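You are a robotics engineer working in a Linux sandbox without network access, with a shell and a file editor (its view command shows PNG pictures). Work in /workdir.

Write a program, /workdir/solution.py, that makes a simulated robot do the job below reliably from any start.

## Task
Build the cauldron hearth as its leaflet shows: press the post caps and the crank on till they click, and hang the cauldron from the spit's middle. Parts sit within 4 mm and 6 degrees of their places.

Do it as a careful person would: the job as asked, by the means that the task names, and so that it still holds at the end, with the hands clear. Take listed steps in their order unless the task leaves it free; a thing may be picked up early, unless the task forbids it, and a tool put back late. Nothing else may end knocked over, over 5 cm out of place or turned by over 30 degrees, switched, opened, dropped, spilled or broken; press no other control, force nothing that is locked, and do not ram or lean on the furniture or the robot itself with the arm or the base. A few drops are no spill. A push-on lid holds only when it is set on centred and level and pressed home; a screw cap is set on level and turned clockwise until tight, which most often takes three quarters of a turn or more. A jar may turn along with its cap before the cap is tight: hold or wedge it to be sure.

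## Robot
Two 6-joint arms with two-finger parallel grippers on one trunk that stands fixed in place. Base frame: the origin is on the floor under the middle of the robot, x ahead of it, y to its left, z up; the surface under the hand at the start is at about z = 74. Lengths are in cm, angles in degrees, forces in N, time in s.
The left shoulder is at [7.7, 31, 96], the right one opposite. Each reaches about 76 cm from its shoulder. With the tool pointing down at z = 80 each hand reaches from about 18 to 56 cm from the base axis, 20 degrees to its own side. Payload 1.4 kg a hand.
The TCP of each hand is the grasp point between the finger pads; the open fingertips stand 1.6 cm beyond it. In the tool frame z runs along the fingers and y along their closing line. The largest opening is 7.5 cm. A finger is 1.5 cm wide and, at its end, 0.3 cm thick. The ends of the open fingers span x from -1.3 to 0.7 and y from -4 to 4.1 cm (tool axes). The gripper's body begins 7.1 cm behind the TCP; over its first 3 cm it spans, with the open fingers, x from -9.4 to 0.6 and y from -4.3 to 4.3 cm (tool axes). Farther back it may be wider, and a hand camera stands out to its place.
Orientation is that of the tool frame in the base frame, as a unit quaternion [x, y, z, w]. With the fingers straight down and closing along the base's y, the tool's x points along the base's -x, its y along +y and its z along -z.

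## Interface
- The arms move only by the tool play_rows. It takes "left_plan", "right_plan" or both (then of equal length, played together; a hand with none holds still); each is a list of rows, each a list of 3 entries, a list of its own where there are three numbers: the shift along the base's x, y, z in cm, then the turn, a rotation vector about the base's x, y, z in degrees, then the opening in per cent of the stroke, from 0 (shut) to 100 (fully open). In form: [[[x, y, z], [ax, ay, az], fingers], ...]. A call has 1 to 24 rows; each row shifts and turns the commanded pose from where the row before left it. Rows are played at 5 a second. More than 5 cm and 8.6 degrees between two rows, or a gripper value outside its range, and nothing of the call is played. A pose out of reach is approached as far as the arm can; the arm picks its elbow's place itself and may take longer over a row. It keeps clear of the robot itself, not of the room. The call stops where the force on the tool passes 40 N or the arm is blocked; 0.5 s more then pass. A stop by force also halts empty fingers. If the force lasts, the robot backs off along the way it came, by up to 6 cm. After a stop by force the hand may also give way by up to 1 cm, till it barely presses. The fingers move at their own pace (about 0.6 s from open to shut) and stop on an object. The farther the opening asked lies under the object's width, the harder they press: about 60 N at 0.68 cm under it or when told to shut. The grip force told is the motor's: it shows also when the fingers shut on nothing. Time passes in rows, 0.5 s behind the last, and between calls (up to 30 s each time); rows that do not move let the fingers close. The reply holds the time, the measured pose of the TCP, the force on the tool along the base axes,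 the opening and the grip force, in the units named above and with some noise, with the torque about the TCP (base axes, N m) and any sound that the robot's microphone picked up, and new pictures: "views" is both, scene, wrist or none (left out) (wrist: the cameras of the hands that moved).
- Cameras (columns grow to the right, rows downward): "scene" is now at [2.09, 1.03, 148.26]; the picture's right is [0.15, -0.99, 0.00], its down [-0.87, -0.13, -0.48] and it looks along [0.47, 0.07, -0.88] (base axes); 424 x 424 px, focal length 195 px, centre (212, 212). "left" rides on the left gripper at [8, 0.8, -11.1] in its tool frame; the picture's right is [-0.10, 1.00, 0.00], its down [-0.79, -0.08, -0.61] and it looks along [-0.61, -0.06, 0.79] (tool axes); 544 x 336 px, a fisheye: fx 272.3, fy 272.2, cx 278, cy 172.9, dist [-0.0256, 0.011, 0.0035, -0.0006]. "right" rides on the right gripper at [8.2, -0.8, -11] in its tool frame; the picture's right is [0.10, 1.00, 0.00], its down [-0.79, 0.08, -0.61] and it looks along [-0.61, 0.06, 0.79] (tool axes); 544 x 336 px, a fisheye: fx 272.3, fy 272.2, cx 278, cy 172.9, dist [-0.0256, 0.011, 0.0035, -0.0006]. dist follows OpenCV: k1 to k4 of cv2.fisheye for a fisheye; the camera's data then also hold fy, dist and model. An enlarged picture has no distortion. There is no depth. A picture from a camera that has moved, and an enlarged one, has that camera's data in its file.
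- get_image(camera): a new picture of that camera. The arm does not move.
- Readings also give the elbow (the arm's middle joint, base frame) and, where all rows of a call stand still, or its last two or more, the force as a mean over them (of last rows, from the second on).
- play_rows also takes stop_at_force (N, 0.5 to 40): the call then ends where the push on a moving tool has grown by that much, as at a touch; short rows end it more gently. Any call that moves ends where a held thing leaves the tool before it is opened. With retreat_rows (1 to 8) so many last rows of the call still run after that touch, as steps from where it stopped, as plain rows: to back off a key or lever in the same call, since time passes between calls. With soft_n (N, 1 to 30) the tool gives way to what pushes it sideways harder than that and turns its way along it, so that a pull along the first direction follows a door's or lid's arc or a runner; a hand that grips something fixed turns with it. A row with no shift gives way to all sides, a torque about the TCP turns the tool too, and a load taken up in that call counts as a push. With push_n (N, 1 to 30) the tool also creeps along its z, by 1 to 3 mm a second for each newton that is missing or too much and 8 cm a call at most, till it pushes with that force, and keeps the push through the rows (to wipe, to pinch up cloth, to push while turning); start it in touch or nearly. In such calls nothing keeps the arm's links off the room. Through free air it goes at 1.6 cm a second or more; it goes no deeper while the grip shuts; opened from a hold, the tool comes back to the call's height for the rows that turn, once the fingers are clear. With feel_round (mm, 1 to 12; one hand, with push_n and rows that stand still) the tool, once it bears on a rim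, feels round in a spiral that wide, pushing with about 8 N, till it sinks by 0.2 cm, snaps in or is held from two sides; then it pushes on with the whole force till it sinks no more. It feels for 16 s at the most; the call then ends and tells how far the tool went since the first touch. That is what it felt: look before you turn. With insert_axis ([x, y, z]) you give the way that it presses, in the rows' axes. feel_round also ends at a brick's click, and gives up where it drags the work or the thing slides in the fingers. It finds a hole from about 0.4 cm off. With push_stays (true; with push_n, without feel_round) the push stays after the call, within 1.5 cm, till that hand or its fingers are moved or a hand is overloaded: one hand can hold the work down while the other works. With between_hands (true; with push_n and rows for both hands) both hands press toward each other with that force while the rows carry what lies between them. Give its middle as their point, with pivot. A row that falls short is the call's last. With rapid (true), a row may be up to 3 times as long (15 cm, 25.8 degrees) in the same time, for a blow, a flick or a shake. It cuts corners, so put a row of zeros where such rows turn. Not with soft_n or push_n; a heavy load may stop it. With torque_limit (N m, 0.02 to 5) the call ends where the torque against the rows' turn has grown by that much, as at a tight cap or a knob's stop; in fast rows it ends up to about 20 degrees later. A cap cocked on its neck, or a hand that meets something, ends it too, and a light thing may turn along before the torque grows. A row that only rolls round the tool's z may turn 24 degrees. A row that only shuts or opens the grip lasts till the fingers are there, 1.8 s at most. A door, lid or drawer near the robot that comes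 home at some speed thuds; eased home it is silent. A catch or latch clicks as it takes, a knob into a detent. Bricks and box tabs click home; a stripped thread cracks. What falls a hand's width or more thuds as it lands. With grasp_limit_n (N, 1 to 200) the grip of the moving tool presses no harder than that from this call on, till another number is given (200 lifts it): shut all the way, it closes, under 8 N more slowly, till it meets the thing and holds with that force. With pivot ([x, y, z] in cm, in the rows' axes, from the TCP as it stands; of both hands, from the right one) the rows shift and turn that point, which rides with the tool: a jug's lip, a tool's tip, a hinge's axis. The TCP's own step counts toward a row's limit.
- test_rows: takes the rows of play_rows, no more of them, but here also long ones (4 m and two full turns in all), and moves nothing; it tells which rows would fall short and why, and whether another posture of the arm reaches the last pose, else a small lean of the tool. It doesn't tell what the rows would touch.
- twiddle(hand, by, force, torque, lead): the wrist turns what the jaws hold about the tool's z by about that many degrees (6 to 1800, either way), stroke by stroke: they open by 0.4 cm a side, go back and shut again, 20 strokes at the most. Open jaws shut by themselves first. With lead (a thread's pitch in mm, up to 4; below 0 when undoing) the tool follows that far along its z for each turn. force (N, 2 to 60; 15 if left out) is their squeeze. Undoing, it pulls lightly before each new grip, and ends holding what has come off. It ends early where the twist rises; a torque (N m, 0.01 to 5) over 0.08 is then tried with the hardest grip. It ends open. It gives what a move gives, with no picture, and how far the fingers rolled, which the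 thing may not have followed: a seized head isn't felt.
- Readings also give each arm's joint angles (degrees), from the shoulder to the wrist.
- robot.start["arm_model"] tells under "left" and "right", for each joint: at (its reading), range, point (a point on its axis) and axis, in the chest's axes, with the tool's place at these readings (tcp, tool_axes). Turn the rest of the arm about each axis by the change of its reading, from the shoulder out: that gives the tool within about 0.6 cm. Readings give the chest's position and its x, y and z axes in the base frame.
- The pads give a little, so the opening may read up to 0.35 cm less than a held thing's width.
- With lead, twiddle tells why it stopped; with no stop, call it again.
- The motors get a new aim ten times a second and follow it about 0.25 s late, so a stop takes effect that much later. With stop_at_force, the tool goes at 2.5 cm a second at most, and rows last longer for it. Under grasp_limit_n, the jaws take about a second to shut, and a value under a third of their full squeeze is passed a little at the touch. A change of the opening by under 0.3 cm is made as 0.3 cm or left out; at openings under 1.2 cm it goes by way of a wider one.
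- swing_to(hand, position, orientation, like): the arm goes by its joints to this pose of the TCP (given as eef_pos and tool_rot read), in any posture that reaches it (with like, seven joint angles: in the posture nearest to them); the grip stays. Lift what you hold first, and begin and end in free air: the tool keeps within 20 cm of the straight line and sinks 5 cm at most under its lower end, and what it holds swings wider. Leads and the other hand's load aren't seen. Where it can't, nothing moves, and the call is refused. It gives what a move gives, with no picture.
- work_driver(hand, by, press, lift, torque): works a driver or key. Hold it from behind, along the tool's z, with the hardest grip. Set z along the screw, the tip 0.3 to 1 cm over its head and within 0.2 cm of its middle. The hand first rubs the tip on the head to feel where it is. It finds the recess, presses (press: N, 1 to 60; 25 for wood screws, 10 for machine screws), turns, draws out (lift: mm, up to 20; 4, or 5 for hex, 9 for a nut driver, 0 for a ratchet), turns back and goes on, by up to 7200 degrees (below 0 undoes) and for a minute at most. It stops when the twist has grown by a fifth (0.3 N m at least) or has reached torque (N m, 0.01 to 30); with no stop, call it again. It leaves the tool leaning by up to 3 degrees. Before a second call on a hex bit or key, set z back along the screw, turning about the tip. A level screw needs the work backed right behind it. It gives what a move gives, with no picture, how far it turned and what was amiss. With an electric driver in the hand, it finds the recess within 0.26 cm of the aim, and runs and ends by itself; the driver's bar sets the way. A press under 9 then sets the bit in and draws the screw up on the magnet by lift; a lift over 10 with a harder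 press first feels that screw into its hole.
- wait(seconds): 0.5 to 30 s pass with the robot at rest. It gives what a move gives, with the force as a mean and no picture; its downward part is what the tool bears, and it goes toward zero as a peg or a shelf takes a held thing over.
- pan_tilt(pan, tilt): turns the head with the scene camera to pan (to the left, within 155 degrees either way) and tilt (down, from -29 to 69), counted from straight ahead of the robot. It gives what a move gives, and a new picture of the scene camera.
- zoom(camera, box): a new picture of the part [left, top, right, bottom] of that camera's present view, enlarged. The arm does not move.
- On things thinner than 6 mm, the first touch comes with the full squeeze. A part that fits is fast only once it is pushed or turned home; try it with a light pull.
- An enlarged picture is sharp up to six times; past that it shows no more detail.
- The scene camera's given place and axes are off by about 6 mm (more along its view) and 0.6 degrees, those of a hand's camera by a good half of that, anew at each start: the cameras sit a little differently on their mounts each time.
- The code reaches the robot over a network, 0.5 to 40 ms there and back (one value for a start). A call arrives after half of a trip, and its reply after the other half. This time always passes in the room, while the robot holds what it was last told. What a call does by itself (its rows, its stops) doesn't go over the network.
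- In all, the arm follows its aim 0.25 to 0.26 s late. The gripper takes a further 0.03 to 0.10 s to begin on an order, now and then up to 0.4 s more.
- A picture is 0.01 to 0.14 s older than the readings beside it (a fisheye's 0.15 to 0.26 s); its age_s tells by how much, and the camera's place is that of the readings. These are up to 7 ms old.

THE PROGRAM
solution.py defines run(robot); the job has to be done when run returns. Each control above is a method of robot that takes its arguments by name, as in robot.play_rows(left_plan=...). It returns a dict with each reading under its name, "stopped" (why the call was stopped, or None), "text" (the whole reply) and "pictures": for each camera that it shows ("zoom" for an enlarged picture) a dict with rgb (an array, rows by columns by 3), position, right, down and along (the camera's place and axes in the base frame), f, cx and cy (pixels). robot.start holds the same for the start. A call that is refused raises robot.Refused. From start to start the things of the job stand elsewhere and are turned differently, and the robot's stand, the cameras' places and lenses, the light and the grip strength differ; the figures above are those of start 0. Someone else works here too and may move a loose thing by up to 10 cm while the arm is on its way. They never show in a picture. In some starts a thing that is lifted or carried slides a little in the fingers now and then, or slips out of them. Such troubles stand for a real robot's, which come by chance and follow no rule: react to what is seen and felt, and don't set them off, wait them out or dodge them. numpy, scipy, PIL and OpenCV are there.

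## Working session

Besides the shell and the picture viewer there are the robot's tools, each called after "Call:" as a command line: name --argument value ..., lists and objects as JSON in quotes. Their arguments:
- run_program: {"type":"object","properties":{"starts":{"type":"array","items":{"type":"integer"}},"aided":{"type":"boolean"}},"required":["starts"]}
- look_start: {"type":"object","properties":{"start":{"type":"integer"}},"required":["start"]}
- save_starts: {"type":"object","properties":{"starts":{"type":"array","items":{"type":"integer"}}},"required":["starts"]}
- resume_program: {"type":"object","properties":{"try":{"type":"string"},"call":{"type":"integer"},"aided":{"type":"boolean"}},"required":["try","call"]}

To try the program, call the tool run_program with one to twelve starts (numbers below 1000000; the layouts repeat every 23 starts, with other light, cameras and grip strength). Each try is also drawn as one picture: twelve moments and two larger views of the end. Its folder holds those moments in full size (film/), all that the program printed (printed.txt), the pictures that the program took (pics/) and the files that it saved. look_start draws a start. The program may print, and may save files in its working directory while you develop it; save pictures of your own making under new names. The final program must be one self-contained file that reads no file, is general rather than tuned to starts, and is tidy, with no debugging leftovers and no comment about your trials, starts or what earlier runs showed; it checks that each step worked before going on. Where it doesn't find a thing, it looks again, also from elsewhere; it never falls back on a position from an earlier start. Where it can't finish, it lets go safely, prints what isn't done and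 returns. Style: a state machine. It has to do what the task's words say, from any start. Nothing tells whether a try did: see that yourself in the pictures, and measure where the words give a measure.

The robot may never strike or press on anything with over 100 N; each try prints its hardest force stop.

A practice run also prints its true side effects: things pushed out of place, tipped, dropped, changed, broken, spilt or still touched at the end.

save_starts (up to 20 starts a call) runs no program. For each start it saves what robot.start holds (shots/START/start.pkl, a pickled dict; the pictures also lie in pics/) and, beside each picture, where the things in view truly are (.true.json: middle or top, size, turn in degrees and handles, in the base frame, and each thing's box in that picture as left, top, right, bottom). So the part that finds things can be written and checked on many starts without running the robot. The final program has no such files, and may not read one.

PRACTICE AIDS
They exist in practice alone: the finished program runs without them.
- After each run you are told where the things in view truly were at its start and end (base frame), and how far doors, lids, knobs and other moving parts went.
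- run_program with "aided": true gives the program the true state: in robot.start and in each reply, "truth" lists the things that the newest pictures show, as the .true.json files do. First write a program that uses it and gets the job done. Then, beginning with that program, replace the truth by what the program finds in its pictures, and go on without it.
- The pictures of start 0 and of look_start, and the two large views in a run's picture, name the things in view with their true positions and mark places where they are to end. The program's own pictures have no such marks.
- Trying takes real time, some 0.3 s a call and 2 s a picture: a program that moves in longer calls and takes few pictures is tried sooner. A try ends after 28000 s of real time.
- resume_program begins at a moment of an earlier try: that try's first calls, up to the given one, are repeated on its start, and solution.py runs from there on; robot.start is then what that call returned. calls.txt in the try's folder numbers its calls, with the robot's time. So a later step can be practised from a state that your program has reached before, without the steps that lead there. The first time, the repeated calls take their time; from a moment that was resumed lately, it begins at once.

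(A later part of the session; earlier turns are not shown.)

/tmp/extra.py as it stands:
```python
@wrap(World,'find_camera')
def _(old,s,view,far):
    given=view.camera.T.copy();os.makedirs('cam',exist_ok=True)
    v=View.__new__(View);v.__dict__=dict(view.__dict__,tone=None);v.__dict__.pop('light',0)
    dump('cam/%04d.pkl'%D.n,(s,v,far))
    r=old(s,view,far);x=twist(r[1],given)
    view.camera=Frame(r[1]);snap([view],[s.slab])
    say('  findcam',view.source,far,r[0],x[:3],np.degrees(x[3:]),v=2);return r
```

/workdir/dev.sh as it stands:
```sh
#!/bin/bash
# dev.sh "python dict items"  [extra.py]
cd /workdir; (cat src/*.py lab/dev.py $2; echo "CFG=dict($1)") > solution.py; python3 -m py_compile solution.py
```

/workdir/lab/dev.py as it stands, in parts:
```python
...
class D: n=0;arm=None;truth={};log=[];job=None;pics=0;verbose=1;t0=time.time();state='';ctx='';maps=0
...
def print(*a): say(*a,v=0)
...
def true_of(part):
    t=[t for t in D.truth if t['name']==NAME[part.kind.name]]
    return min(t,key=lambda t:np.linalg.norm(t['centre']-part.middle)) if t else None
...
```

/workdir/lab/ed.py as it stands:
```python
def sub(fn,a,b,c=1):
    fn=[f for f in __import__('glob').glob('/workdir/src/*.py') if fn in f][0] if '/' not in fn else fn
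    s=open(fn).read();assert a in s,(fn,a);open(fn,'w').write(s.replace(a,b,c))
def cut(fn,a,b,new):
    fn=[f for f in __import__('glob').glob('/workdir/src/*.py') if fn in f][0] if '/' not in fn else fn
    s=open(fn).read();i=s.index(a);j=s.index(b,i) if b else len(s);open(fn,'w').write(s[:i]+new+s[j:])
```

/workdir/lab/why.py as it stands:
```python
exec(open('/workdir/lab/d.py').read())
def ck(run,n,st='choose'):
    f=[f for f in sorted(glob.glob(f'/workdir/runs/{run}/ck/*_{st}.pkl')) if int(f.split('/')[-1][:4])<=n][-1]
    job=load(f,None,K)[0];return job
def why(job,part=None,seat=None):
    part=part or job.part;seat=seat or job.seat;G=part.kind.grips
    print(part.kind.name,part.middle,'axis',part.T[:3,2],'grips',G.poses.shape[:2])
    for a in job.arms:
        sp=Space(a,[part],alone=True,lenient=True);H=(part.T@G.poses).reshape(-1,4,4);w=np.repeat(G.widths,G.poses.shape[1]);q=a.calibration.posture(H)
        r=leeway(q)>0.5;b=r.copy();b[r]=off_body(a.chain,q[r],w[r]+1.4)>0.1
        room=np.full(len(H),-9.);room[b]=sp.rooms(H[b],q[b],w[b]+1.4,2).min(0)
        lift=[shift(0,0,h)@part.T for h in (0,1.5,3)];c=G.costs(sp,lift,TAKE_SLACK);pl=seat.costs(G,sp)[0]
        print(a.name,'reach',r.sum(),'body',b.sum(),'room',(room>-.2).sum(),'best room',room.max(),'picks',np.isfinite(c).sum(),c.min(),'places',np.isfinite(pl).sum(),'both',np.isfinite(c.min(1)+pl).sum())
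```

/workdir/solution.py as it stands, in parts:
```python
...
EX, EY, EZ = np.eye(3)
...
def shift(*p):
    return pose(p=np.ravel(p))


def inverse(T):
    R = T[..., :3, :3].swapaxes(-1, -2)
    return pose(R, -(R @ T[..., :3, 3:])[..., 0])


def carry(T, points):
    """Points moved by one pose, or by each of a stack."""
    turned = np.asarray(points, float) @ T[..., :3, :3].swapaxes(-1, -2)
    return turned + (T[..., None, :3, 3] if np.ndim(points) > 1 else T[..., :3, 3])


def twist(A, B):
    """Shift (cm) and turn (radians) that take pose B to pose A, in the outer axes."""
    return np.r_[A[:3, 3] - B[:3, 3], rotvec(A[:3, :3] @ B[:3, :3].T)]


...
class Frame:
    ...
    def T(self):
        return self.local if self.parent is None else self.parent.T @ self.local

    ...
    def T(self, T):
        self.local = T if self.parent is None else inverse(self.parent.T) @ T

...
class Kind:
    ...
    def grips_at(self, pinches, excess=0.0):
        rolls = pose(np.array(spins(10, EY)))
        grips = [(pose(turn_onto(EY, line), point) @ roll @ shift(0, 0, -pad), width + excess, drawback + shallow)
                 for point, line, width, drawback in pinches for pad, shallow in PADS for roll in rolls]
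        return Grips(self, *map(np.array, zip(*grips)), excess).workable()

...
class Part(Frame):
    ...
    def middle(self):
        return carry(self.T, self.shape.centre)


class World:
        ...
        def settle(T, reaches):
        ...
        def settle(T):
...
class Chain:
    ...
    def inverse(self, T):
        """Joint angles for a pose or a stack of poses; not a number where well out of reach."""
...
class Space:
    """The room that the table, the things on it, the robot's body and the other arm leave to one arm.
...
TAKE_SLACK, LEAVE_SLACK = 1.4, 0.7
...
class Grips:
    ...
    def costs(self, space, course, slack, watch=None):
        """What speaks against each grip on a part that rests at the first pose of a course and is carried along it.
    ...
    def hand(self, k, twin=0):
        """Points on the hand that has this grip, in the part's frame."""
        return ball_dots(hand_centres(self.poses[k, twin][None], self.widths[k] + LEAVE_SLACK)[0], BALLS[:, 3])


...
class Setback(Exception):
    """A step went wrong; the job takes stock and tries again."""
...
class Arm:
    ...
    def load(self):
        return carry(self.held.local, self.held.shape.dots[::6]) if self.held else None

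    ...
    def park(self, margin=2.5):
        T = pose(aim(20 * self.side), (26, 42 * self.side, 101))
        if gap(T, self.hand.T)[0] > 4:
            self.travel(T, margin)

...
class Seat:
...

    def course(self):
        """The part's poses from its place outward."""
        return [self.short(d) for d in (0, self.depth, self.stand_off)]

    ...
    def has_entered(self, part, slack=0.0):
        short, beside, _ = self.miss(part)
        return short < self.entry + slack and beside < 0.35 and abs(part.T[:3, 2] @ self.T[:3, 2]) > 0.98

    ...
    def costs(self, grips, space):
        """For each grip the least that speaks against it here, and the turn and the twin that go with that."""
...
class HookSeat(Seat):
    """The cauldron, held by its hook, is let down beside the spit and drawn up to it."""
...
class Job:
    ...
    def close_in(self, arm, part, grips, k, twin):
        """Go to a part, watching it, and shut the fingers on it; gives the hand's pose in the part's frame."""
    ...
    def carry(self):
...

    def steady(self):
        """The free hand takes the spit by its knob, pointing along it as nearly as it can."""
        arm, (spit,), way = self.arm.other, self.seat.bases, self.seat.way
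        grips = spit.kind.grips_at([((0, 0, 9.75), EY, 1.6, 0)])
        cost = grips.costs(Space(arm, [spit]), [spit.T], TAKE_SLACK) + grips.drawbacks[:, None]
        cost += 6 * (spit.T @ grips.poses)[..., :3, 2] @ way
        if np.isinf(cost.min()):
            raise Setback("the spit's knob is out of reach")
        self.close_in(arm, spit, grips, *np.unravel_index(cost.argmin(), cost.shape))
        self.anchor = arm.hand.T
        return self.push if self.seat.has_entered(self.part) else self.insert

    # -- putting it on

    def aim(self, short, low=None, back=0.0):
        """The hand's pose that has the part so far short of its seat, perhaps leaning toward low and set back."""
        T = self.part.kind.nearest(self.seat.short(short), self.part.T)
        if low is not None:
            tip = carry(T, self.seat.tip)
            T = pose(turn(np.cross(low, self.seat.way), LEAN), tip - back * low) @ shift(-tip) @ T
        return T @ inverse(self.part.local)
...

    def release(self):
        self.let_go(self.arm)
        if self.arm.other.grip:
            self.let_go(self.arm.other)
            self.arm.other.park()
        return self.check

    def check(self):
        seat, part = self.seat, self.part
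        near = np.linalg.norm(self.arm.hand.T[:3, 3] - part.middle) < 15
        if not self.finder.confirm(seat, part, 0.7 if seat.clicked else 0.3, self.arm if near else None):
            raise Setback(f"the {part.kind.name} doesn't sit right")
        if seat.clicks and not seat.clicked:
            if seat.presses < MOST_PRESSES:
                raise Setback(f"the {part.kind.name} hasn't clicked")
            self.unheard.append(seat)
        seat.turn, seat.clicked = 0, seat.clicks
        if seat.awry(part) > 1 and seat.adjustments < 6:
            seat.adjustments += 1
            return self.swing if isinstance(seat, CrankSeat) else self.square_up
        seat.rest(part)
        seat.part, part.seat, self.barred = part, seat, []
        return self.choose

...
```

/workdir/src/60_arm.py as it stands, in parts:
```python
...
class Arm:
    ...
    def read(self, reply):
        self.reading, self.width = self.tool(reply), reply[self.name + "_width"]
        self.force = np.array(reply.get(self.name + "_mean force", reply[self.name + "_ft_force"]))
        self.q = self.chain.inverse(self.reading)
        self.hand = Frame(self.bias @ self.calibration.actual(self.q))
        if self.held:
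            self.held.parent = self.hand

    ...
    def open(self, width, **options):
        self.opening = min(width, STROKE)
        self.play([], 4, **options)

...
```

View /tmp/o.png

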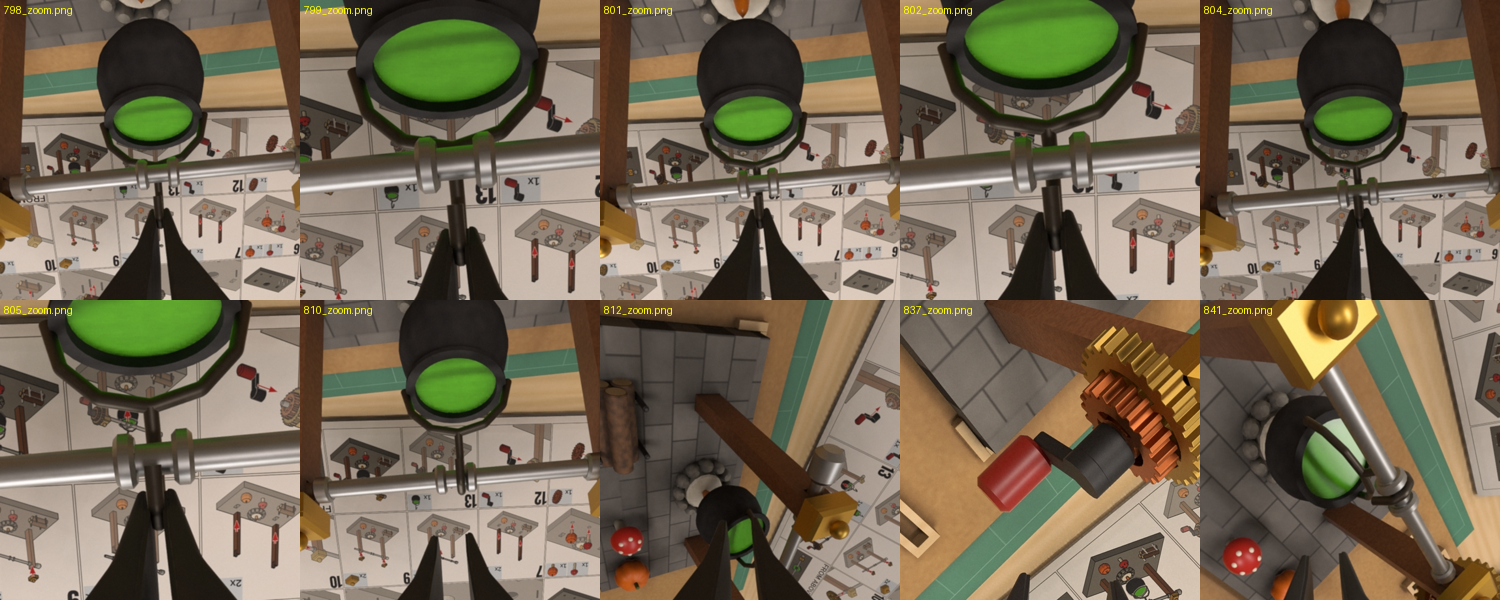

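```bash
cd /workdir && grep -n "def spit_shape" -A8 src/30_kit.py; sed -n 224,233p src/30_kit.py; for f in $(grep -l "placed cauldron" runs/0[3-6]*/full.txt | tail -40); do python3 - $f <<'E'
import sys,re
L=open(sys.argv[1]).read().split('\n')
i=max(k for k,l in enumerate(L) if 'placed cauldron' in l)
h=[k for k in range(i) if '- hang' in L[k]]
if h:
    h=h[-1];at=[l for l in L[h-3:h+3] if ' at [' in l]
    print(sys.argv[1][5:18],' | '.join(re.sub(r'^\d+ at ','',a).split(' F')[0] for a in at[-2:]),'=>',L[i].split('miss')[1][:48])
E
done
```

```text
88:def spit_shape():
89-    """z runs from the middle toward the knob."""
90-    collars = [(6.42, 0.62, 0.36, 0.25), (-6.42, 0.62, 0.36, 0.25), (0.7, 0.68, 0.31, 0.11),
91-               (-0.7, 0.68, 0.31, 0.11), (-8.55, 0.62, 0.27, 0.13)]
92-    solids = [lathe([(0.28, -11.6), (0.4, -11.45), (0.4, 8.8)], "steel", n=16),
93-              lathe([(0.4, 8.8), (0.8, 9.12), (0.8, 10.31), (0.5, 10.62)], "steel")]
94-    return Shape(solids + [lathe([(0.4, z - foot), (r, z - top), (r, z + top), (0.4, z + foot)], "steel", n=16)
95-                           for z, r, foot, top in collars])
96-
        Kind("crank", crank_shape(), "red", alone, [EY, -EY, (0.7, 0, 1), (0.4, 0, -1)],
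             across(-0.55, 1.6, 0, all_round) + across(-2.8, 1.6, 1, all_round, 2.82)),
        Kind("cauldron", cauldron_shape(), "brew black", alone,
             [EZ, (1, 0, -0.3), (-1, 0, -0.3), (0, 1, -0.36), (0, -1, -0.36)],
             across(2.1, 5.62, 0, all_round) + across(4.35, 4.96, 1, all_round)
             + [p for x, z in ((-0.66, 9.32), (-0.55, 9.57), (-0.33, 9.7)) for p in across(z, 0.38, 0, (EY, -EY), x)],
             range(20, 360, 20), pose(turn(EZ, 180)))]
    return {kind.name: kind for kind in kinds}


037_start115/ [0. -0.01 1.08] [-0.1 -0.3 0.3] | [0. 0.01 1.08] [-0.1 -0.3 0.3] =>  [0. 0.03 0.29] true off [-0. -0.1 -0.] 1166s
037_start116/ [-0.04 0.04 0.95] [-0.1 -0. -0.2] | [-0.04 0.04 0.94] [-0.1 -0. -0.2] =>  [-0.04 0.05 0.35] true off [-0. -0.1 -0.] 2231s
037_start117/ [-0.03 -0.07 0.81] [0. 0.2 0.] | [-0.03 -0.07 0.81] [0. 0.2 0.] =>  [-0.03 0.05 0.74] true off [-0.1 0.1 0.] 1452s
037_start118/ [0.01 0.06 1.13] [0.2 -0.2 0.] | [0. 0.06 1.12] [0.2 -0.2 0.] =>  [-0.03 0.07 0.38] true off [0. 0.2 -0.] 1105s
037_start119/ [-0.04 -0.02 1.04] [0.1 -0.1 -0.1] | [-0.04 -0.02 1.03] [0.1 -0.1 -0.1] =>  [-0.03 0.05 0.37] true off [0. 0.1 -0.] 1202s
038_start102/ [-0.05 0.05 1.01] [-0. -0. -0.1] | [-0.04 0.05 1.01] [-0. -0. -0.1] =>  [0.01 0.09 0.11] true off [-0. -0.1 -0.] 1147s
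038_start120/ [0.03 -0.05 1.03] [-0. -0.3 0.] | [0.03 -0.05 1.03] [-0. -0.3 0.] =>  [-0.01 0.09 0.15] true off [-0.1 -0.1 -0.] 1092
038_start121/ [-0.01 -0.08 0.96] [0.1 -0.1 -0.2] | [-0.01 -0.08 0.96] [0.1 -0.1 -0.2] =>  [-0.02 0.03 0.49] true off [0.1 0.2 -0.] 1169s
038_start123/ [-0.01 0.01 0.89] [-0.1 -0.1 0.] | [-0.01 -0. 0.9] [-0.1 -0.1 0.] =>  [0.01 0.07 0.52] true off [-0.1 -0.1 -0.] 1087s
038_start124/ [-0.03 -0.07 1.08] [-0.1 -0.2 0.1] | [-0.04 -0.07 1.08] [-0.1 -0.2 0.1] =>  [-0.03 0.07 0.37] true off [-0. 0.1 -0.] 1101s
038_start125/ [-0.09 0.01 1.03] [-0. -0. -0.2] | [-0.12 -0.02 1.03] [0. -0. -0.] =>  [0.04 0.04 0.4] true off [-0.1 0. 0.] 1264s
038_start126/ [-0. 0.02 1.02] [-0.3 -0.4 -0.] | [-0. 0.02 1.02] [-0.3 -0.4 -0.] =>  [0.02 0.09 1.07] true off [-0. -0. -0.] 1190s
040_start138/ [-0.04 0.03 0.96] [-0.1 -0. 0.1] | [-0.09 -0.06 0.98] [-0.1 -0. 0.1] =>  [0.02 0.08 0.15] true off [-0.1 -0.1 -0.] 1144s
040_start139/ [-0.04 -0.01 1.01] [-0.2 -0.1 -0.] | [-0.04 -0.01 1.01] [-0.2 -0.1 -0.] =>  [-0.04 0.08 0.43] true off [0. -0.2 -0.] 1376s
040_start140/ [0.02 0.04 0.75] [0. 0.1 -0.1] | [0.02 0.05 0.75] [0. 0.1 -0.1] =>  [-0.03 0.04 0.56] true off [-0. 0.1 -0.] 1264s
040_start141/ [-0. 0.02 1.03] [0. 0.2 -0.] | [-0. 0.02 1.03] [0. 0.2 -0.] =>  [0.03 0.07 0.36] true off [-0. 0.1 0.] 1179s
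040_start142/ [0.02 -0.06 0.96] [-0.1 0. -0.4] | [0. -0.11 0.91] [-0.2 0. -0.4] =>  [-0.03 0.04 0.72] true off [0.1 0. -0.] 1270s
040_start143/ [-0.02 0.06 0.97] [0.2 0. 0.2] | [-0.02 0.06 0.97] [0.2 0. 0.2] =>  [0.02 0.09 0.3] true off [-0.1 0.1 -0.] 1291s
040_start145/ [-0.01 0. 0.98] [-0.1 -0.1 0.3] | [-0.13 -0. 0.97] [0. -0.1 0.3] =>  [0.03 0.09 0.23] true off [-0.1 0. 0.] 1182s
040_start146/ [-0.03 -0.02 0.88] [-0.1 0. -0.1] | [-0.04 -0.02 0.88] [-0.1 0. -0.1] =>  [0.02 0.05 0.19] true off [0. -0.1 -0.] 1186s
040_start147/ [0.05 -0.06 1.04] [-0.1 -0.1 0.] | [0.05 -0.06 1.04] [-0.1 -0.1 0.] =>  [0.03 0.14 0.47] true off [-0.1 -0.2 0.] 1140s
043_start16/f [-0.01 -0.01 1.01] [-0.1 -0.1 0.1] | [-0.01 -0.02 1.01] [-0.1 -0.1 0.1] =>  [-0.01 0.04 0.35] true off [0.1 -0. -0.] 1071s
043_start36/f [0.01 -0.01 1.03] [0.4 -0.1 -0.3] | [0.03 -0.03 1.04] [0.4 -0.1 -0.3] =>  [-0.03 0.09 0.58] true off [-0.1 0.1 -0.] 1060s
043_start37/f [0.01 -0.04 0.97] [-0.1 -0.1 0.] | [0.01 -0.04 0.97] [-0.1 -0.1 0.] =>  [0.03 0.06 0.72] true off [0. -0.1 -0.] 828s
043_start38/f [-0.04 0.01 0.86] [0.1 0. -0.] | [-0.1 0.1 0.9] [0.2 -0.1 0.] =>  [-0.01 0.08 0.6] true off [-0.1 0.2 -0.] 1001s
043_start39/f [-0.03 -0.04 0.8] [0. 0. -0.] | [-0.06 -0.09 0.78] [0. 0. -0.] =>  [-0.03 0.12 0.38] true off [0.1 -0. -0.] 858s
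043_start40/f [0.02 0. 0.96] [-0. -0. 0.2] | [-0. 0.03 0.96] [-0. -0. 0.2] =>  [0.02 0.05 0.38] true off [0. 0.1 0.] 903s
044_start58/f [0.06 -0.03 0.99] [0.1 -0. 0.2] | [0.05 -0.03 0.99] [0.1 -0. 0.2] =>  [0.03 0.04 0.68] true off [0. 0. 0.] 877s
044_start59/f [0.05 -0.02 1.02] [0.1 -0.1 0.1] | [0.05 -0.02 1.02] [0.1 -0.1 0.1] =>  [0.03 0.18 0.31] true off [0. 0.2 -0.] 1332s
044_start60/f [-0.03 0. 1.03] [-0.2 -0.1 0.] | [-0.03 -0.01 1.03] [-0.2 -0.1 0.] =>  [0.02 0. 0.18] true off [0. 0.1 -0.] 1542s
044_start61/f [0.06 0.06 0.99] [-0.1 0.1 0.] | [0.06 0.06 0.99] [-0.1 0.1 0.] =>  [0.03 0.08 0.29] true off [-0.1 0.1 -0.] 1017s
044_start62/f [-0.05 -0.05 1. ] [-0.2 -0.1 0.2] | [-0.05 -0.05 0.99] [-0.1 -0.1 0.3] =>  [-0.03 0.03 0.51] true off [0. 0. -0.] 991s
044_start63/f [0.02 -0.03 0.96] [0. 0. -0.2] | [0.01 -0.03 0.96] [0. 0. -0.2] =>  [0.04 0.06 0.56] true off [0. -0.1 0.] 986s
050_start162/ [-0.05 0.05 0.95] [-0. -0. -0.2] | [-0.05 0.05 0.95] [-0. -0. -0.2] =>  [-0.04 0.12 0.61] true off [-0. -0.1 -0.] 905s
050_start164/ [0. -0.04 0.9] [0.1 0.2 -0.2] | [0. -0.04 0.9] [0.1 0. -0.1] =>  [-0.03 0.07 0.52] true off [0. 0. -0.] 806s
051_start175/ [0.07 0.02 1.02] [-0. -0.1 0.1] | [0.08 0.03 1.03] [-0. -0.1 0.1] =>  [0.04 0.18 0.54] true off [-0.1 0.1 -0.] 1798s
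051_start177/ [-0. -0. 1.03] [-0.2 -0.2 0.1] | [0.04 0.05 1.03] [-0.2 -0.2 0.1] =>  [-0.02 0.11 0.72] true off [-0. 0.1 -0.] 1271s
052_start176/ [-0.01 0.01 1.08] [0. -0.1 -0.1] | [-0.07 -0.06 0.94] [-0. 0. 0.] =>  [-0.03 0.04 0.91] true off [0. 0.1 -0.] 1528s
052_start178/ [-0.08 0.04 0.94] [-0.1 -0. 0.2] | [-0.08 0.04 0.94] [-0.1 -0. 0.2] =>  [0.04 0.11 0.44] true off [-0. 0.1 0.] 1203s
060_start222/ [0.02 -0.06 0.91] [0.1 -0.1 -0.1] | [0.02 -0.06 0.91] [0.1 -0.1 -0.1] =>  [-0.01 0.07 0.65] true off 1105s
```

```bash
cd /workdir && rm -rf old/src_release_7 && cp -r src old/src_release_7 && python3 - <<'E'
exec(open('lab/ed.py').read())
cut('80_','    def steady(self):','    # -- putting it on','''    def grip_knob(self, arm):
        """Take the spit by its knob, pointing along it as nearly as the hand can."""
        spit, = self.seat.bases
        grips = spit.kind.grips_at([((0, 0, 9.75), EY, 1.6, 0)])
        cost = grips.costs(Space(arm, [spit]), [spit.T], TAKE_SLACK) + grips.drawbacks[:, None]
        cost += 6 * (spit.T @ grips.poses)[..., :3, 2] @ spit.T[:3, 2]
        if np.isinf(cost.min()):
            raise Setback("the spit's knob is out of reach")
        self.close_in(arm, spit, grips, *np.unravel_index(cost.argmin(), cost.shape))
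        self.anchor = arm.hand.T

    def steady(self):
        """The free hand holds the spit while the crank goes on."""
        self.grip_knob(self.arm.other)
        return self.push if self.seat.has_entered(self.part) else self.insert

''')
sub('80_','''    def release(self):''','''    def slide_spit(self):
        """The cauldron hangs to one side of the hearth: slide the spit back, within the play that it has."""
        (arm, self.arm), (spit,), left = self.arms, self.seat.bases, self.world.slab.T[:3, 1]
        way_back = -self.seat.offsets(self.part).mean() * left
        self.arm.park()
        self.grip_knob(arm)
        arm.settle(shift(way_back) @ self.anchor, within=0.06, stop_at_force=10)
        slid = shift(twist(arm.hand.T, self.anchor)[:3] @ left * left)
        for part in [spit, self.part] + [seat.part for seat in self.seats if seat.part and spit in seat.bases]:
            part.T = slid @ part.T
        return self.release

    def release(self):''')
sub('80_','''return self.swing if isinstance(seat, CrankSeat) else self.square_up''','''return {CrankSeat: self.swing, HookSeat: self.slide_spit}.get(type(seat), self.square_up)''')
sub('65_','''    def course(self):
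        return [self.T @ shift(-x''','''    def offsets(self, part):
        """How far the cauldron and the middle of the spit are to the left of the hearth's middle."""
        return carry(inverse(self.base.base.T), np.array([part.middle, self.base.part.T[:3, 3]]))[:, 1]

    def awry(self, part):
        return abs(self.offsets(part)[0]) / 0.26

    def course(self):
        return [self.T @ shift(-x''')
E
cat > /tmp/force.py <<'E'
_aw=HookSeat.awry
def _awry(s,part):
    t=true_of(part);sp=true_of(s.base.part)
    print('HOOK',D.state,s.offsets(part),t and np.array(t['centre'])-D.off-D.job.world.slab.T[:3,3],sp and np.array(sp['centre'])-D.off-D.job.world.slab.T[:3,3]+(0,.49,0))
    return 2 if not s.adjustments else _aw(s,part)
HookSeat.awry=_awry
E
./dev.sh "v=0" /tmp/force.py; grep -n "def twist" -A6 src/10*
```

```text
54:def twist(A, B):
55-    """Shift (cm) and turn (radians) that take pose B to pose A, in the outer axes."""
56-    return np.r_[A[:3, 3] - B[:3, 3], rotvec(A[:3, :3] @ B[:3, :3].T)]
57-
58-
59-def nudge(T, x):
60-    return pose(cv2.Rodrigues(np.array(x[3:], float))[0] @ T[:3, :3], T[:3, 3] + x[:3])
```

Call:
run_program --starts '[219,224,228,266]' --aided true

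```text
start 219: the program ran to its end; ended at 1499 s after 881 calls; force stops 0; side effects: none; picture: runs/067_start219/film.png
truly, at the start (base frame, cm): flame light middle [38.1, 24.1, 76.8], turned 6.0 degrees; fire ring middle [36.9, 44.5, 74.7], turned 144.0 degrees; forked post middle [51.1, 32.0, 83.0], turned -90.0 degrees; forked post middle [51.1, 26.2, 83.0], turned 0.0 degrees; spit bar middle [39.8, -28.0, 76.5], turned -90.0 degrees; big spit gear middle [50.3, -21.9, 77.4], turned 180.0 degrees; little spit gear middle [50.3, -16.4, 76.6], turned 180.0 degrees; hook cauldron middle [50.3, 20.0, 79.9], turned -70.0 degrees; fire log middle [29.5, 11.5, 75.6], turned 177.0 degrees; fire log middle [29.5, 2.0, 75.6], turned 177.0 degrees; fire log middle [29.5, -7.5, 75.6], turned 177.0 degrees; little pumpkin middle [32.7, -15.5, 77.2], turned -94.0 degrees; little toadstool middle [34.4, -21.6, 77.4], turned -176.0 degrees; post cap middle [57.8, 37.0, 75.1], turned 82.0 degrees; post cap middle [56.2, 12.3, 75.7], turned -133.0 degrees; spit crank middle [42.2, -19.0, 75.7], turned 0.0 degrees
truly, at the end (base frame, cm): flame light middle [46.1, 2.0, 78.4], turned -17.0 degrees; fire ring middle [46.0, 1.9, 77.8], turned 30.0 degrees; forked post middle [46.1, -5.5, 83.6], turned -90.0 degrees; forked post middle [46.1, 9.5, 83.6], turned -90.0 degrees; spit bar middle [46.1, 1.6, 90.1], turned 0.0 degrees; big spit gear middle [46.1, -7.1, 90.0], turned -180.0 degrees; little spit gear middle [46.1, -7.9, 90.0], turned -180.0 degrees; hook cauldron middle [46.1, 2.0, 85.9], turned -90.0 degrees; fire log middle [39.7, 8.5, 77.8], turned 0.0 degrees; fire log middle [38.2, 8.6, 77.8], turned 0.0 degrees; fire log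 middle [38.9, 8.6, 78.9], turned 0.0 degrees; little pumpkin middle [38.9, -7.0, 77.8], turned -67.0 degrees; little toadstool middle [38.5, -1.0, 78.0], turned -90.0 degrees; post cap middle [46.1, 9.5, 91.9], turned 89.0 degrees; post cap middle [46.1, -5.6, 91.9], turned -90.0 degrees; spit crank middle [46.1, -10.4, 88.7], turned 179.0 degrees
598 setback: the cap hasn't clicked
831 HOOK check [0.05 0.15] [2.8 0. 8.8] [2.8 0.19 13. ]
849 HOOK check [0.05 0.11] [2.8 0. 8.8] [2.8 0.09 13. ]
879 HOOK review [0.06 0.13] [2.8 0. 8.8] [2.8 0.09 13. ]
881 the hearth is built

start 224: the program ran to its end; ended at 2273 s after 1263 calls; force stops 0; side effects: none; picture: runs/067_start224/film.png
truly, at the start (base frame, cm): flame light middle [54.6, 2.7, 76.8], turned -29.0 degrees; fire ring middle [43.4, 27.4, 75.2], turned 138.0 degrees; forked post middle [51.1, 22.0, 83.0], turned -90.0 degrees; forked post middle [51.1, 16.2, 83.0], turned 0.0 degrees; spit bar middle [39.8, -38.0, 76.5], turned -90.0 degrees; big spit gear middle [50.3, -31.9, 77.4], turned 180.0 degrees; little spit gear middle [50.3, -26.4, 76.6], turned 180.0 degrees; hook cauldron middle [50.3, 10.0, 79.9], turned -70.0 degrees; fire log middle [29.5, 1.5, 75.6], turned 178.0 degrees; fire log middle [29.5, -8.0, 75.6], turned 178.0 degrees; fire log middle [29.5, -17.5, 75.6], turned 178.0 degrees; little pumpkin middle [24.7, -20.9, 76.3], turned -64.0 degrees; little toadstool middle [35.0, -26.6, 77.4], turned -22.0 degrees; post cap middle [54.0, 29.6, 75.1], turned 70.0 degrees; post cap middle [24.5, 3.6, 75.8], turned -131.0 degrees; spit crank middle [42.2, -29.0, 75.7], turned 0.0 degrees
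truly, at the end (base frame, cm): flame light middle [46.1, -8.0, 78.4], turned -47.0 degrees; fire ring middle [46.0, -8.0, 77.8], turned -180.0 degrees; forked post middle [46.1, -15.5, 83.6], turned -90.0 degrees; forked post middle [46.1, -0.5, 83.6], turned -90.0 degrees; spit bar middle [46.1, -8.3, 90.1], turned 0.0 degrees; big spit gear middle [46.1, -17.0, 90.0], turned 180.0 degrees; little spit gear middle [46.1, -17.8, 90.0], turned -180.0 degrees; hook cauldron middle [46.1, -7.9, 85.9], turned -89.0 degrees; fire log middle [39.7, -1.5, 77.8], turned 52.0 degrees; fire log middle [38.2, -1.5, 77.8], turned 0.0 degrees; fire log middle [38.9, -1.5, 78.9], turned 0.0 degrees; little pumpkin middle [38.9, -17.0, 77.8], turned -156.0 degrees; little toadstool middle [38.5, -10.9, 78.0], turned -49.0 degrees; post cap middle [46.1, -0.5, 91.9], turned 90.0 degrees; post cap middle [46.1, -15.5, 91.9], turned 90.0 degrees; spit crank middle [46.3, -20.3, 88.7], turned 0.0 degrees
533 setback: the cap hasn't clicked
777 HOOK check [0.1 0.18] [2.8 0.1 8.8] [2.8 0.19 13. ]
800 HOOK check [0.08 0.16] [2.8 0.1 8.8] [2.8 0.19 13. ]
824 setback: the crank has come awry
919 setback: the crank has come awry
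952 setback: the crank has come awry
985 setback: the crank has come awry
1018 setback: the crank has come awry
1056 setback: the crank has come awry
1085 setback: the crank has come awry
1118 setback: the crank has come awry
1155 setback: the crank has come awry
1188 setback: the crank has come awry
1221 setback: the crank has come awry
1254 setback: the crank has come awry
1263 not done: crank

start 228: the program ran to its end; ended at 1322 s after 769 calls; force stops 0; side effects: none; picture: runs/067_start228/film.png
truly, at the start (base frame, cm): flame light middle [36.8, 21.5, 76.8], turned -175.0 degrees; fire ring middle [37.1, 36.5, 74.7], turned -124.0 degrees; forked post middle [46.1, 27.0, 83.0], turned -90.0 degrees; forked post middle [46.1, 21.2, 83.0], turned 0.0 degrees; spit bar middle [34.8, -33.0, 76.5], turned -90.0 degrees; big spit gear middle [45.3, -26.9, 77.4], turned 180.0 degrees; little spit gear middle [45.3, -21.4, 76.6], turned 180.0 degrees; hook cauldron middle [36.1, 13.5, 79.9], turned -179.0 degrees; fire log middle [24.5, 6.5, 75.6], turned 177.0 degrees; fire log middle [24.5, -3.0, 75.6], turned 176.0 degrees; fire log middle [24.5, -12.5, 75.6], turned 176.0 degrees; little pumpkin middle [29.8, -26.9, 77.2], turned 44.0 degrees; little toadstool middle [51.2, -33.5, 76.5], turned 131.0 degrees; post cap middle [21.4, 37.7, 75.1], turned -47.0 degrees; post cap middle [22.7, 14.5, 76.0], turned -117.0 degrees; spit crank middle [37.2, -24.0, 75.7], turned 0.0 degrees
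truly, at the end (base frame, cm): flame light middle [41.1, -2.9, 78.4], turned 164.0 degrees; fire ring middle [41.1, -2.9, 77.8], turned -105.0 degrees; forked post middle [41.1, -10.5, 83.6], turned -90.0 degrees; forked post middle [41.1, 4.5, 83.6], turned -90.0 degrees; spit bar middle [41.1, -3.4, 90.1], turned 0.0 degrees; big spit gear middle [41.1, -12.0, 90.0], turned -180.0 degrees; little spit gear middle [41.1, -12.9, 90.0], turned -180.0 degrees; hook cauldron middle [41.1, -3.0, 85.9], turned -89.0 degrees; fire log middle [34.6, 3.5, 77.8], turned 169.0 degrees; fire log middle [33.1, 3.5, 77.8], turned 0.0 degrees; fire log middle [33.9, 3.4, 78.9], turned 111.0 degrees; little pumpkin middle [33.9, -12.0, 77.8], turned -20.0 degrees; little toadstool middle [33.5, -6.0, 78.0], turned -165.0 degrees; post cap middle [41.1, -10.5, 91.9], turned -89.0 degrees; post cap middle [41.1, 4.5, 91.9], turned -90.0 degrees; spit crank middle [41.1, -15.4, 88.7], turned 179.0 degrees
717 HOOK check [0. 0.12] [2.8 0. 8.8] [2.8 0.19 13. ]
736 HOOK check [0.02 0.14] [2.8 0. 8.8] [2.8 0.09 13. ]
767 HOOK review [0.02 0.12] [2.8 0. 8.8] [2.8 0.09 13. ]
769 the hearth is built

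start 266: the program ran to its end; ended at 1624 s after 950 calls; force stops 0; side effects: none; picture: runs/067_start266/film.png
truly, at the start (base frame, cm): flame light middle [41.6, 29.0, 76.8], turned 129.0 degrees; fire ring middle [49.3, 54.2, 74.7], turned -13.0 degrees; forked post middle [61.1, 42.0, 83.0], turned -90.0 degrees; forked post middle [61.1, 36.2, 83.0], turned 0.0 degrees; spit bar middle [49.8, -18.0, 76.5], turned -90.0 degrees; big spit gear middle [60.3, -11.9, 77.4], turned 180.0 degrees; little spit gear middle [60.3, -6.4, 76.6], turned 180.0 degrees; hook cauldron middle [55.4, 31.3, 79.9], turned -13.0 degrees; fire log middle [39.5, 21.5, 75.6], turned 177.0 degrees; fire log middle [39.5, 12.0, 75.6], turned 177.0 degrees; fire log middle [39.5, 2.5, 75.6], turned 177.0 degrees; little pumpkin middle [42.9, -13.7, 77.2], turned -171.0 degrees; little toadstool middle [34.6, 8.7, 76.5], turned 151.0 degrees; post cap middle [34.1, 42.4, 75.6], turned 89.0 degrees; post cap middle [64.8, 38.6, 76.0], turned -178.0 degrees; spit crank middle [52.2, -9.0, 75.7], turned 0.0 degrees
truly, at the end (base frame, cm): flame light middle [56.1, 12.0, 78.4], turned 115.0 degrees; fire ring middle [56.0, 12.0, 77.8], turned -76.0 degrees; forked post middle [56.1, 19.6, 83.6], turned -90.0 degrees; forked post middle [56.1, 4.5, 83.6], turned -90.0 degrees; spit bar middle [56.1, 11.6, 90.1], turned 1.0 degrees; big spit gear middle [56.2, 2.9, 90.0], turned -179.0 degrees; little spit gear middle [56.2, 2.1, 90.0], turned -179.0 degrees; hook cauldron middle [56.1, 12.1, 85.9], turned -89.0 degrees; fire log middle [49.6, 18.5, 77.8], turned 113.0 degrees; fire log middle [48.1, 18.5, 77.8], turned 0.0 degrees; fire log middle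 [48.9, 18.4, 78.9], turned 177.0 degrees; little pumpkin middle [48.9, 3.0, 77.8], turned -95.0 degrees; little toadstool middle [48.5, 9.0, 78.0], turned 165.0 degrees; post cap middle [56.1, 4.5, 91.9], turned 90.0 degrees; post cap middle [56.1, 19.7, 91.9], turned -90.0 degrees; spit crank middle [56.2, -0.4, 88.7], turned 177.0 degrees
901 HOOK check [0.12 0.16] [2.8 0.1 8.8] [2.8 0.19 13. ]
920 HOOK check [0.1 0.17] [2.8 0.1 8.8] [2.8 0.09 13. ]
949 HOOK review [0.1 0.16] [2.8 0.1 8.8] [2.8 0.09 13. ]
950 the hearth is built
```

```bash
cd /workdir; awk '$1>=690 && $1<=925' runs/067_start224/full.txt | grep -v "see \(log\|flame\|ring\|toad\|pump\|cap\|big\|little\)\| other \|guess" | cut -c1-150 | awk 'NR<200' | grep -v " miss \[" | head -170
```

```text
691 at [0.24 -0.06 0.1] [-0.4 -0.6 -0.2] F [-1.2 -7.7 -1.] w 1.47
693 at [0.29 -0.23 0.04] [-0.5 -0.6 -0.3] F [0.1 -5.6 0.] w 1.47
695 at [0.32 -0.38 -0.01] [-0.4 -0.6 -0.2] F [0.9 -2.1 0.3] w 1.47
697 at [0.32 -0.55 -0.02] [-0.6 -0.5 -0.3] F [-1.1 0.3 -0.2] w 1.47
698 - press 34s
699 at [0.39 -0.59 -0.02] [-0.6 -0.7 -0.4] F [-1. 0.6 -0.6] w 1.47
706 - release 8s
707 see crank [0.9 0.9 0.19] h 0.12 p 0.12 1.0 e [0.02 -0.07 -0.1] tilt 89.9/90 ray 0.5%
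707 - check 2s
711 see crank [0. 0.9] h 0.16 p 0.03 0.3 e [0.01 -0.04 -0.08] tilt 90.0/90 ray 0.3%
713 see crank [0. 0.91] h 0.02 p 0.02 0.1 e [-0. -0.03 -0.07] tilt 90.1/90 ray 0.2%
718 see crank [0. 0.89 0.87 0.93 0.83] h 0.13 p 0.07 0.7 e [0.04 0.06 0.04] tilt 89.9/90 ray -0.0%
719 at [0.04 0.06 0.03] [-0.1 -66.5 -0.3] F [-1.1 0.3 0.2] w 1.47
720 at [0.14 -0.04 0.02] [ 0.1 -46.6 -0.1] F [-0.7 0.2 0.] w 1.47
720 - swing 17s
721 at [0.1 -0.04 0.03] [ 0.1 -46.3 -0.1] F [-0.8 0.2 -0.3] w 1.47
723 - release 3s
724 see crank [0.99 0.94 0. ] h 0.19 p 0.22 0.3 e [0.03 -0.07 0.05] tilt 89.8/90 ray -0.2%
724 - check 2s
727 see crank [0. 0.93] h 0.09 p 0.06 0.2 e [0.02 -0.07 -0. ] tilt 89.9/90 ray 0.0%
729 see crank [0. 0.92] h 0.15 p 0.05 0.2 e [0.01 -0.02 0. ] tilt 89.8/90 ray 0.0%
734 see crank [0. 0.95 0. 0.83 0.67] h 0.03 p 0.11 1.6 e [-0.12 -0.03 0.03] tilt 90.0/90 ray -1.0%
735 at [0.06 0.11 0.03] [ 0.4 -13.9 0.2] F [-0.2 -0.1 -0.5] w 1.47
736 at [0.21 0.09 0.04] [0.2 -0.5 0.2] F [-1. -0.2 0.1] w 1.47
736 - swing 14s
737 at [0.26 0.08 0.05] [0.1 -0.5 0.3] F [-0.8 0.2 -0.3] w 1.47
739 - release 2s
740 see crank [0.92 0.69 0. ] h 0.21 p 0.22 0.4 e [0.04 -0.07 0.1] tilt 90.6/90 ray -0.4%
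740 - choose 0s
740 plan cauldron right w 0.38 pad [-0.1 0. 10.] z [0.6 0.2 -0.8] off 3.00
744 see cauldron [0.91 0.87] h 0.13 p 0.22 0.2 e [0.09 0.01 0.01] tilt 0.1/0 ray 0.3%
746 see cauldron [0.94 0.9] h 0.15 p 0.02 0.2 e [0.11 -0.01 0.02] tilt 0.2/0 ray 0.4%
752 - pick 12s
753 see cauldron [0.93 0.89] h 0.09 p 0.09 0.3 e [0.09 -0.01 0.02] tilt 1.0/1 ray 0.3%
754 - carry 3s
755 at [4.23 -0.1 4.7] [-0. 0.2 -0.1] F [0.4 0.5 -0.] w 0.29
757 see cauldron [0. 0.91 0.92] h 0.03 p 0.01 0.1 e [0.14 -0.09 -0.11] tilt 0.3/0 ray 1.0%
758 at [4.31 -0.08 1.75] [-0.2 0.2 0.1] F [-0.7 -0.4 -0.6] w 0.29
760 see cauldron [1. 0.88 0.86] h 0.03 p 0.00 0.1 e [0.02 -0.02 -0.02] tilt 0.3/0 ray 0.2%
761 at [2.24 0.08 1.49] [0.1 0.6 0.1] F [1.4 0.3 -0.4] w 0.29
763 see cauldron [0.95 0.9 0.82] h 0.10 p 0.01 0.0 e [0.09 -0. -0.02] tilt 0.5/1 ray 0.5%
764 at [0.88 0.04 1.41] [-0. 0.2 -0.2] F [1.3 0.6 -0.4] w 0.29
766 see cauldron [0.95 0.88 0.83] h 0.03 p 0.02 0.1 e [0.08 0. -0.1] tilt 0.2/0 ray 0.7%
767 at [0.2 0.01 1.19] [0.1 -0.1 0.1] F [1.3 0.8 -0.4] w 0.29
769 see cauldron [0.94 0.89 0.78] h 0.03 p 0.02 0.1 e [-0.01 0. -0. ] tilt 0.1/0 ray -0.0%
770 at [0.1 0.04 1.08] [0. -0. 0.2] F [0.8 0.1 -0.6] w 0.29
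772 see cauldron [0.96 0.89 0.82] h 0.01 p 0.00 0.1 e [0.04 -0.06 -0.04] tilt 0.1/0 ray 0.3%
773 at [-0.04 -0.02 0.96] [-0.1 -0. -0.1] F [1.4 1. -0.2] w 0.29
773 - hang 15s
774 at [-0.04 -0.02 0.96] [-0.1 -0. -0.1] F [0.4 0.3 -0.6] w 0.29
776 - release 2s
777 see cauldron [0.97 0.89 0.71] h 0.05 p 0.07 0.1 e [0.01 -0. 0. ] tilt 0.1/0 ray 0.0%
777 HOOK check [0.1 0.18] [2.8 0.1 8.8] [2.8 0.19 13. ]
777 - check 1s
782 see spit [0.72 0.84] h 0.07 p 0.06 0.1 e [0.03 0.04 -0.01] tilt 90.0/90 ray -0.2%
784 see spit [0.75 0.88] h 0.04 p 0.04 0.1 e [0.05 0. 0. ] tilt 90.0/90 ray -0.0%
792 - slide_spit 12s
797 - release 5s
800 see cauldron [0.91 0.81 0.95] h 0.03 p 0.03 0.2 e [0.03 -0.02 -0. ] tilt 0.0/0 ray -0.0%
800 HOOK check [0.08 0.16] [2.8 0.1 8.8] [2.8 0.19 13. ]
800 - choose 0s
802 see post [0.91 0.99] h 0.07 p 0.00 0.2 e [0.03 -0.06 0.01] tilt 0.2/0 ray -0.2%
804 see post [0.92 0.98] h 0.11 p 0.01 0.1 e [0.05 0.01 0.01] tilt 0.3/0 ray 0.1%
804 - plumb 4s
824 see crank [0.91 0.79 0. ] h 0.04 p 0.05 0.2 e [-0.05 -0.01 -0.12] tilt 89.7/90 ray 0.2%
824 setback: the crank has come awry
827 see post [0.93 0.99] h 0.07 p 0.00 0.2 e [0.04 -0.03 0.01] tilt 0.3/0 ray -0.0%
829 see post [0.88 0.98] h 0.17 p 0.00 0.1 e [0.03 0. 0.01] tilt 0.2/0 ray 0.0%
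829 - recover 6s
829 - choose 0s
830 see crank [0.93 0.81 0.99] h 0.02 p 0.03 0.1 e [-0.09 -0.01 -0.09] tilt 89.6/90 ray 0.0%
830 - check 1s
834 see crank [0.95 0.68] h 0.05 p 0.02 0.3 e [-0.1 -0.01 -0.08] tilt 89.4/90 ray -0.1%
836 see crank [0.96 0.71] h 0.20 p 0.03 0.1 e [-0.11 0.01 -0.06] tilt 89.5/90 ray -0.3%
841 see crank [0.94 0.79 0. 0.94 0.73] h 0.07 p 0.15 2.2 e [-0.02 -0.01 0.11] tilt 89.9/90 ray -0.7%
842 at [0.17 0.03 0.14] [0.2 -0.7 0.1] F [-1.5 0.2 0.6] w 1.47
842 - swing 14s
843 at [0.22 0.08 0.14] [0.2 -0.5 0.1] F [-1.1 0.1 0.1] w 1.47
845 - release 3s
846 see crank [0.91 0.78 0. ] h 0.17 p 0.17 1.5 e [-0.09 -0.07 -0.02] tilt 89.5/90 ray -0.3%
846 - check 2s
849 see crank [0.97 0.9] h 0.04 p 0.07 0.9 e [-0.12 -0.06 0.04] tilt 89.3/90 ray -0.7%
851 see crank [0.95 0.86] h 0.14 p 0.04 0.5 e [-0.13 -0.03 0.04] tilt 89.5/90 ray -0.8%
856 see crank [0.92 0.87 0. 0.93 0.94] h 0.04 p 0.08 0.5 e [-0.07 -0.03 0.05] tilt 89.8/90 ray -0.7%
857 at [0.1 0.03 0.06] [0. -0.4 -0.] F [-1.2 -0. 0.5] w 1.47
857 - swing 11s
858 at [0.13 0.02 0.05] [-0. -0.3 -0.] F [-1.6 0.3 0.] w 1.47
860 - release 3s
861 see crank [0.91 0.93 0. ] h 0.17 p 0.18 0.2 e [-0.02 -0.06 -0.01] tilt 89.6/90 ray -0.0%
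861 - check 2s
864 see crank [0. 0.9] h 0.19 p 0.05 0.3 e [-0.02 -0.03 -0.03] tilt 89.8/90 ray -0.1%
866 see crank [0. 0.89] h 0.07 p 0.02 0.2 e [-0. -0.01 -0.02] tilt 89.8/90 ray 0.0%
871 see crank [0. 0.88 0. 0.91 0.88] h 0.06 p 0.10 0.3 e [0.03 -0.08 0.01] tilt 90.0/90 ray 0.2%
872 at [-0.13 -0.04 0.04] [0. 0.1 0.] F [0.2 0.1 -1.] w 1.47
872 - swing 11s
873 at [-0.13 -0.04 0.04] [0. 0.2 0.1] F [-0.1 0.1 -1.] w 1.47
875 - release 3s
876 see crank [0. 0.91 0. ] h 0.02 p 0.03 0.4 e [0.04 -0.17 -0.03] tilt 89.9/90 ray 0.1%
876 - check 1s
879 see crank [0.95 0.9] h 0.15 p 0.14 0.3 e [0.02 -0.03 -0.01] tilt 89.8/90 ray 0.1%
881 see crank [0.9 0.89] h 0.03 p 0.02 0.2 e [0.01 -0.02 0.01] tilt 89.8/90 ray -0.0%
886 see crank [0.91 0.85 0. 0.95 0.93] h 0.08 p 0.05 0.4 e [0.01 -0.03 0.01] tilt 89.9/90 ray 0.0%
887 at [0.15 0.01 0.03] [-0. -0.3 0.1] F [-0.2 -0.1 0.] w 1.47
887 - swing 10s
888 at [0.17 -0.01 0.03] [-0. -0.3 0.1] F [-1. 0.2 0.2] w 1.47
890 - release 3s
891 see crank [0.91 0.92 0. ] h 0.21 p 0.26 1.6 e [0.01 -0.06 -0.03] tilt 89.8/90 ray 0.1%
891 - choose 0s
895 see post [0.92 0.99] h 0.11 p 0.00 0.2 e [0.01 0.05 0.01] tilt 0.3/0 ray -0.1%
899 see post [0.95 0.99] h 0.14 p 0.01 0.1 e [0.01 0.02 0.01] tilt 0.1/0 ray 0.0%
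899 - plumb 9s
919 see crank [0.89 0.89 0. ] h 0.05 p 0.05 0.2 e [0.04 -0.05 -0.08] tilt 90.0/90 ray 0.5%
919 setback: the crank has come awry
923 see post [0.93 0.99] h 0.07 p 0.00 0.2 e [0.03 0.04 0.01] tilt 0.2/0 ray -0.1%
```

```bash
cd /workdir && cp old/release_7.py solution.py; grep -l "come awry" runs/*/printed.txt; awk '$1>=700 && $1<=960' runs/067_start224/full.txt | grep " miss \[" | tr '\n' ';' | cut -c1-900; echo; cat > /tmp/a.py <<'E'
exec(open('/workdir/lab/why.py').read())
import pickle
np.set_printoptions(precision=2,suppress=True,linewidth=160)
import glob
for f in sorted(glob.glob('/workdir/runs/067_start224/see/*.pkl')):
    n=int(f[-8:-4])
    if 735<n<925:
        s,V,parts,t,off,st=load(f,None,K)
        if parts[0].kind.name=='crank':
            R=parts[0].T[:3,:3]
            print(n,st,'true',t['centre'],{k:v for k,v in t.items() if k not in('centre','name','box','size')} if n==740 else '', 'est x-axis',R[:,0],'deg %.1f'%np.degrees(np.arcsin(R[0,0])))
E
python3 /tmp/a.py 2>&1 | cut -c1-260; grep -n "def crank_shape" -A8 src/30_kit.py
```

```text
runs/055_start193/printed.txt
runs/067_start224/printed.txt
707 miss [0.32 0.17 2.78];724 miss [0.06 0.09 29.45];740 miss [-0.06 0.2 1.53];740 placed crank miss [-0.06 0.2 1.53] true off [0.2 0.1 0.] 811s;777 miss [0.01 0.05 0.22];800 miss [-0.01 0.02 0.1];800 placed cauldron miss [-0.01 0.02 0.1] true off [-0. 0. -0.] 865s;830 miss [0.18 0.22 11.16];846 miss [0.15 0.09 8.4];861 miss [0.13 0.05 5.67];876 miss [0.23 0.01 6.24];891 miss [0.12 0.08 5.3];891 placed crank miss [0.12 0.08 5.3] true off [0.2 -0.1 0.] 967s;928 miss [0.12 0.05 5.95];928 placed crank miss [0.12 0.05 5.95] true off [0.1 -0.1 0.] 1013s;

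0 740 check true [46.3, -20.3, 88.7] {'yaw': 1.0, 'tilt': 90, 'foot_top_z': [86.4, 90.9]} est x-axis [0.03 -0.02 -1. ] deg 1.6
0 824 review true [46.3, -20.4, 88.7] est x-axis [0.19 0. -0.98] deg 10.8
0 830 check true [46.3, -20.4, 88.7] est x-axis [0.19 0.01 -0.98] deg 11.0
0 834 swing true [46.3, -20.4, 88.7] est x-axis [0.19 0.01 -0.98] deg 11.1
0 836 swing true [46.3, -20.4, 88.7] est x-axis [0.19 0.01 -0.98] deg 11.1
0 841 swing true [46.3, -20.4, 88.7] est x-axis [0.19 0.01 -0.98] deg 10.9
0 846 check true [46.3, -20.3, 88.7] est x-axis [0.17 0.01 -0.99] deg 9.8
0 849 swing true [46.3, -20.3, 88.7] est x-axis [0.15 0.01 -0.99] deg 8.4
0 851 swing true [46.3, -20.3, 88.7] est x-axis [0.13 0.01 -0.99] deg 7.5
0 856 swing true [46.3, -20.3, 88.7] est x-axis [0.13 0.01 -0.99] deg 7.2
0 861 check true [46.3, -20.3, 88.7] est x-axis [0.1 0. -1.] deg 5.6
0 864 swing true [46.3, -20.3, 88.7] est x-axis [0.1 0.01 -1. ] deg 5.7
0 866 swing true [46.3, -20.3, 88.7] est x-axis [0.1 0. -1.] deg 5.6
0 871 swing true [46.3, -20.3, 88.7] est x-axis [0.1 0.01 -1. ] deg 5.7
0 876 check true [46.2, -20.3, 88.7] est x-axis [0.1 0. -0.99] deg 5.9
0 879 swing true [46.2, -20.3, 88.7] est x-axis [0.11 0. -0.99] deg 6.2
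0 881 swing true [46.2, -20.3, 88.7] est x-axis [0.11 0. -0.99] deg 6.0
0 886 swing true [46.2, -20.3, 88.7] est x-axis [0.1 0. -0.99] deg 5.9
0 891 check true [46.3, -20.3, 88.7] est x-axis [0.07 -0. -1. ] deg 3.8
0 919 review true [46.3, -20.3, 88.7] est x-axis [0.11 0. -0.99] deg 6.1
108:def crank_shape():
109-    """z leaves the socket's mouth, x runs along the arm."""
110-    handle = [(0.58, -4.0), (0.79, -3.8), (0.79, -1.73), (0.62, -1.58)]
111-    return Shape([lathe([(0.8, -1.58), (0.8, 0)], "black"), box((0, 2.92), (-0.47, 0.47), (-1.58, -1.1), "black"),
112-                  lathe(handle, "red", shift(2.82, 0, 0))], mark(circle(0.42, 0, 16)))
113-
114-
115-def cauldron_shape():
116-    """The bail spans y, the hook opens toward x."""
```

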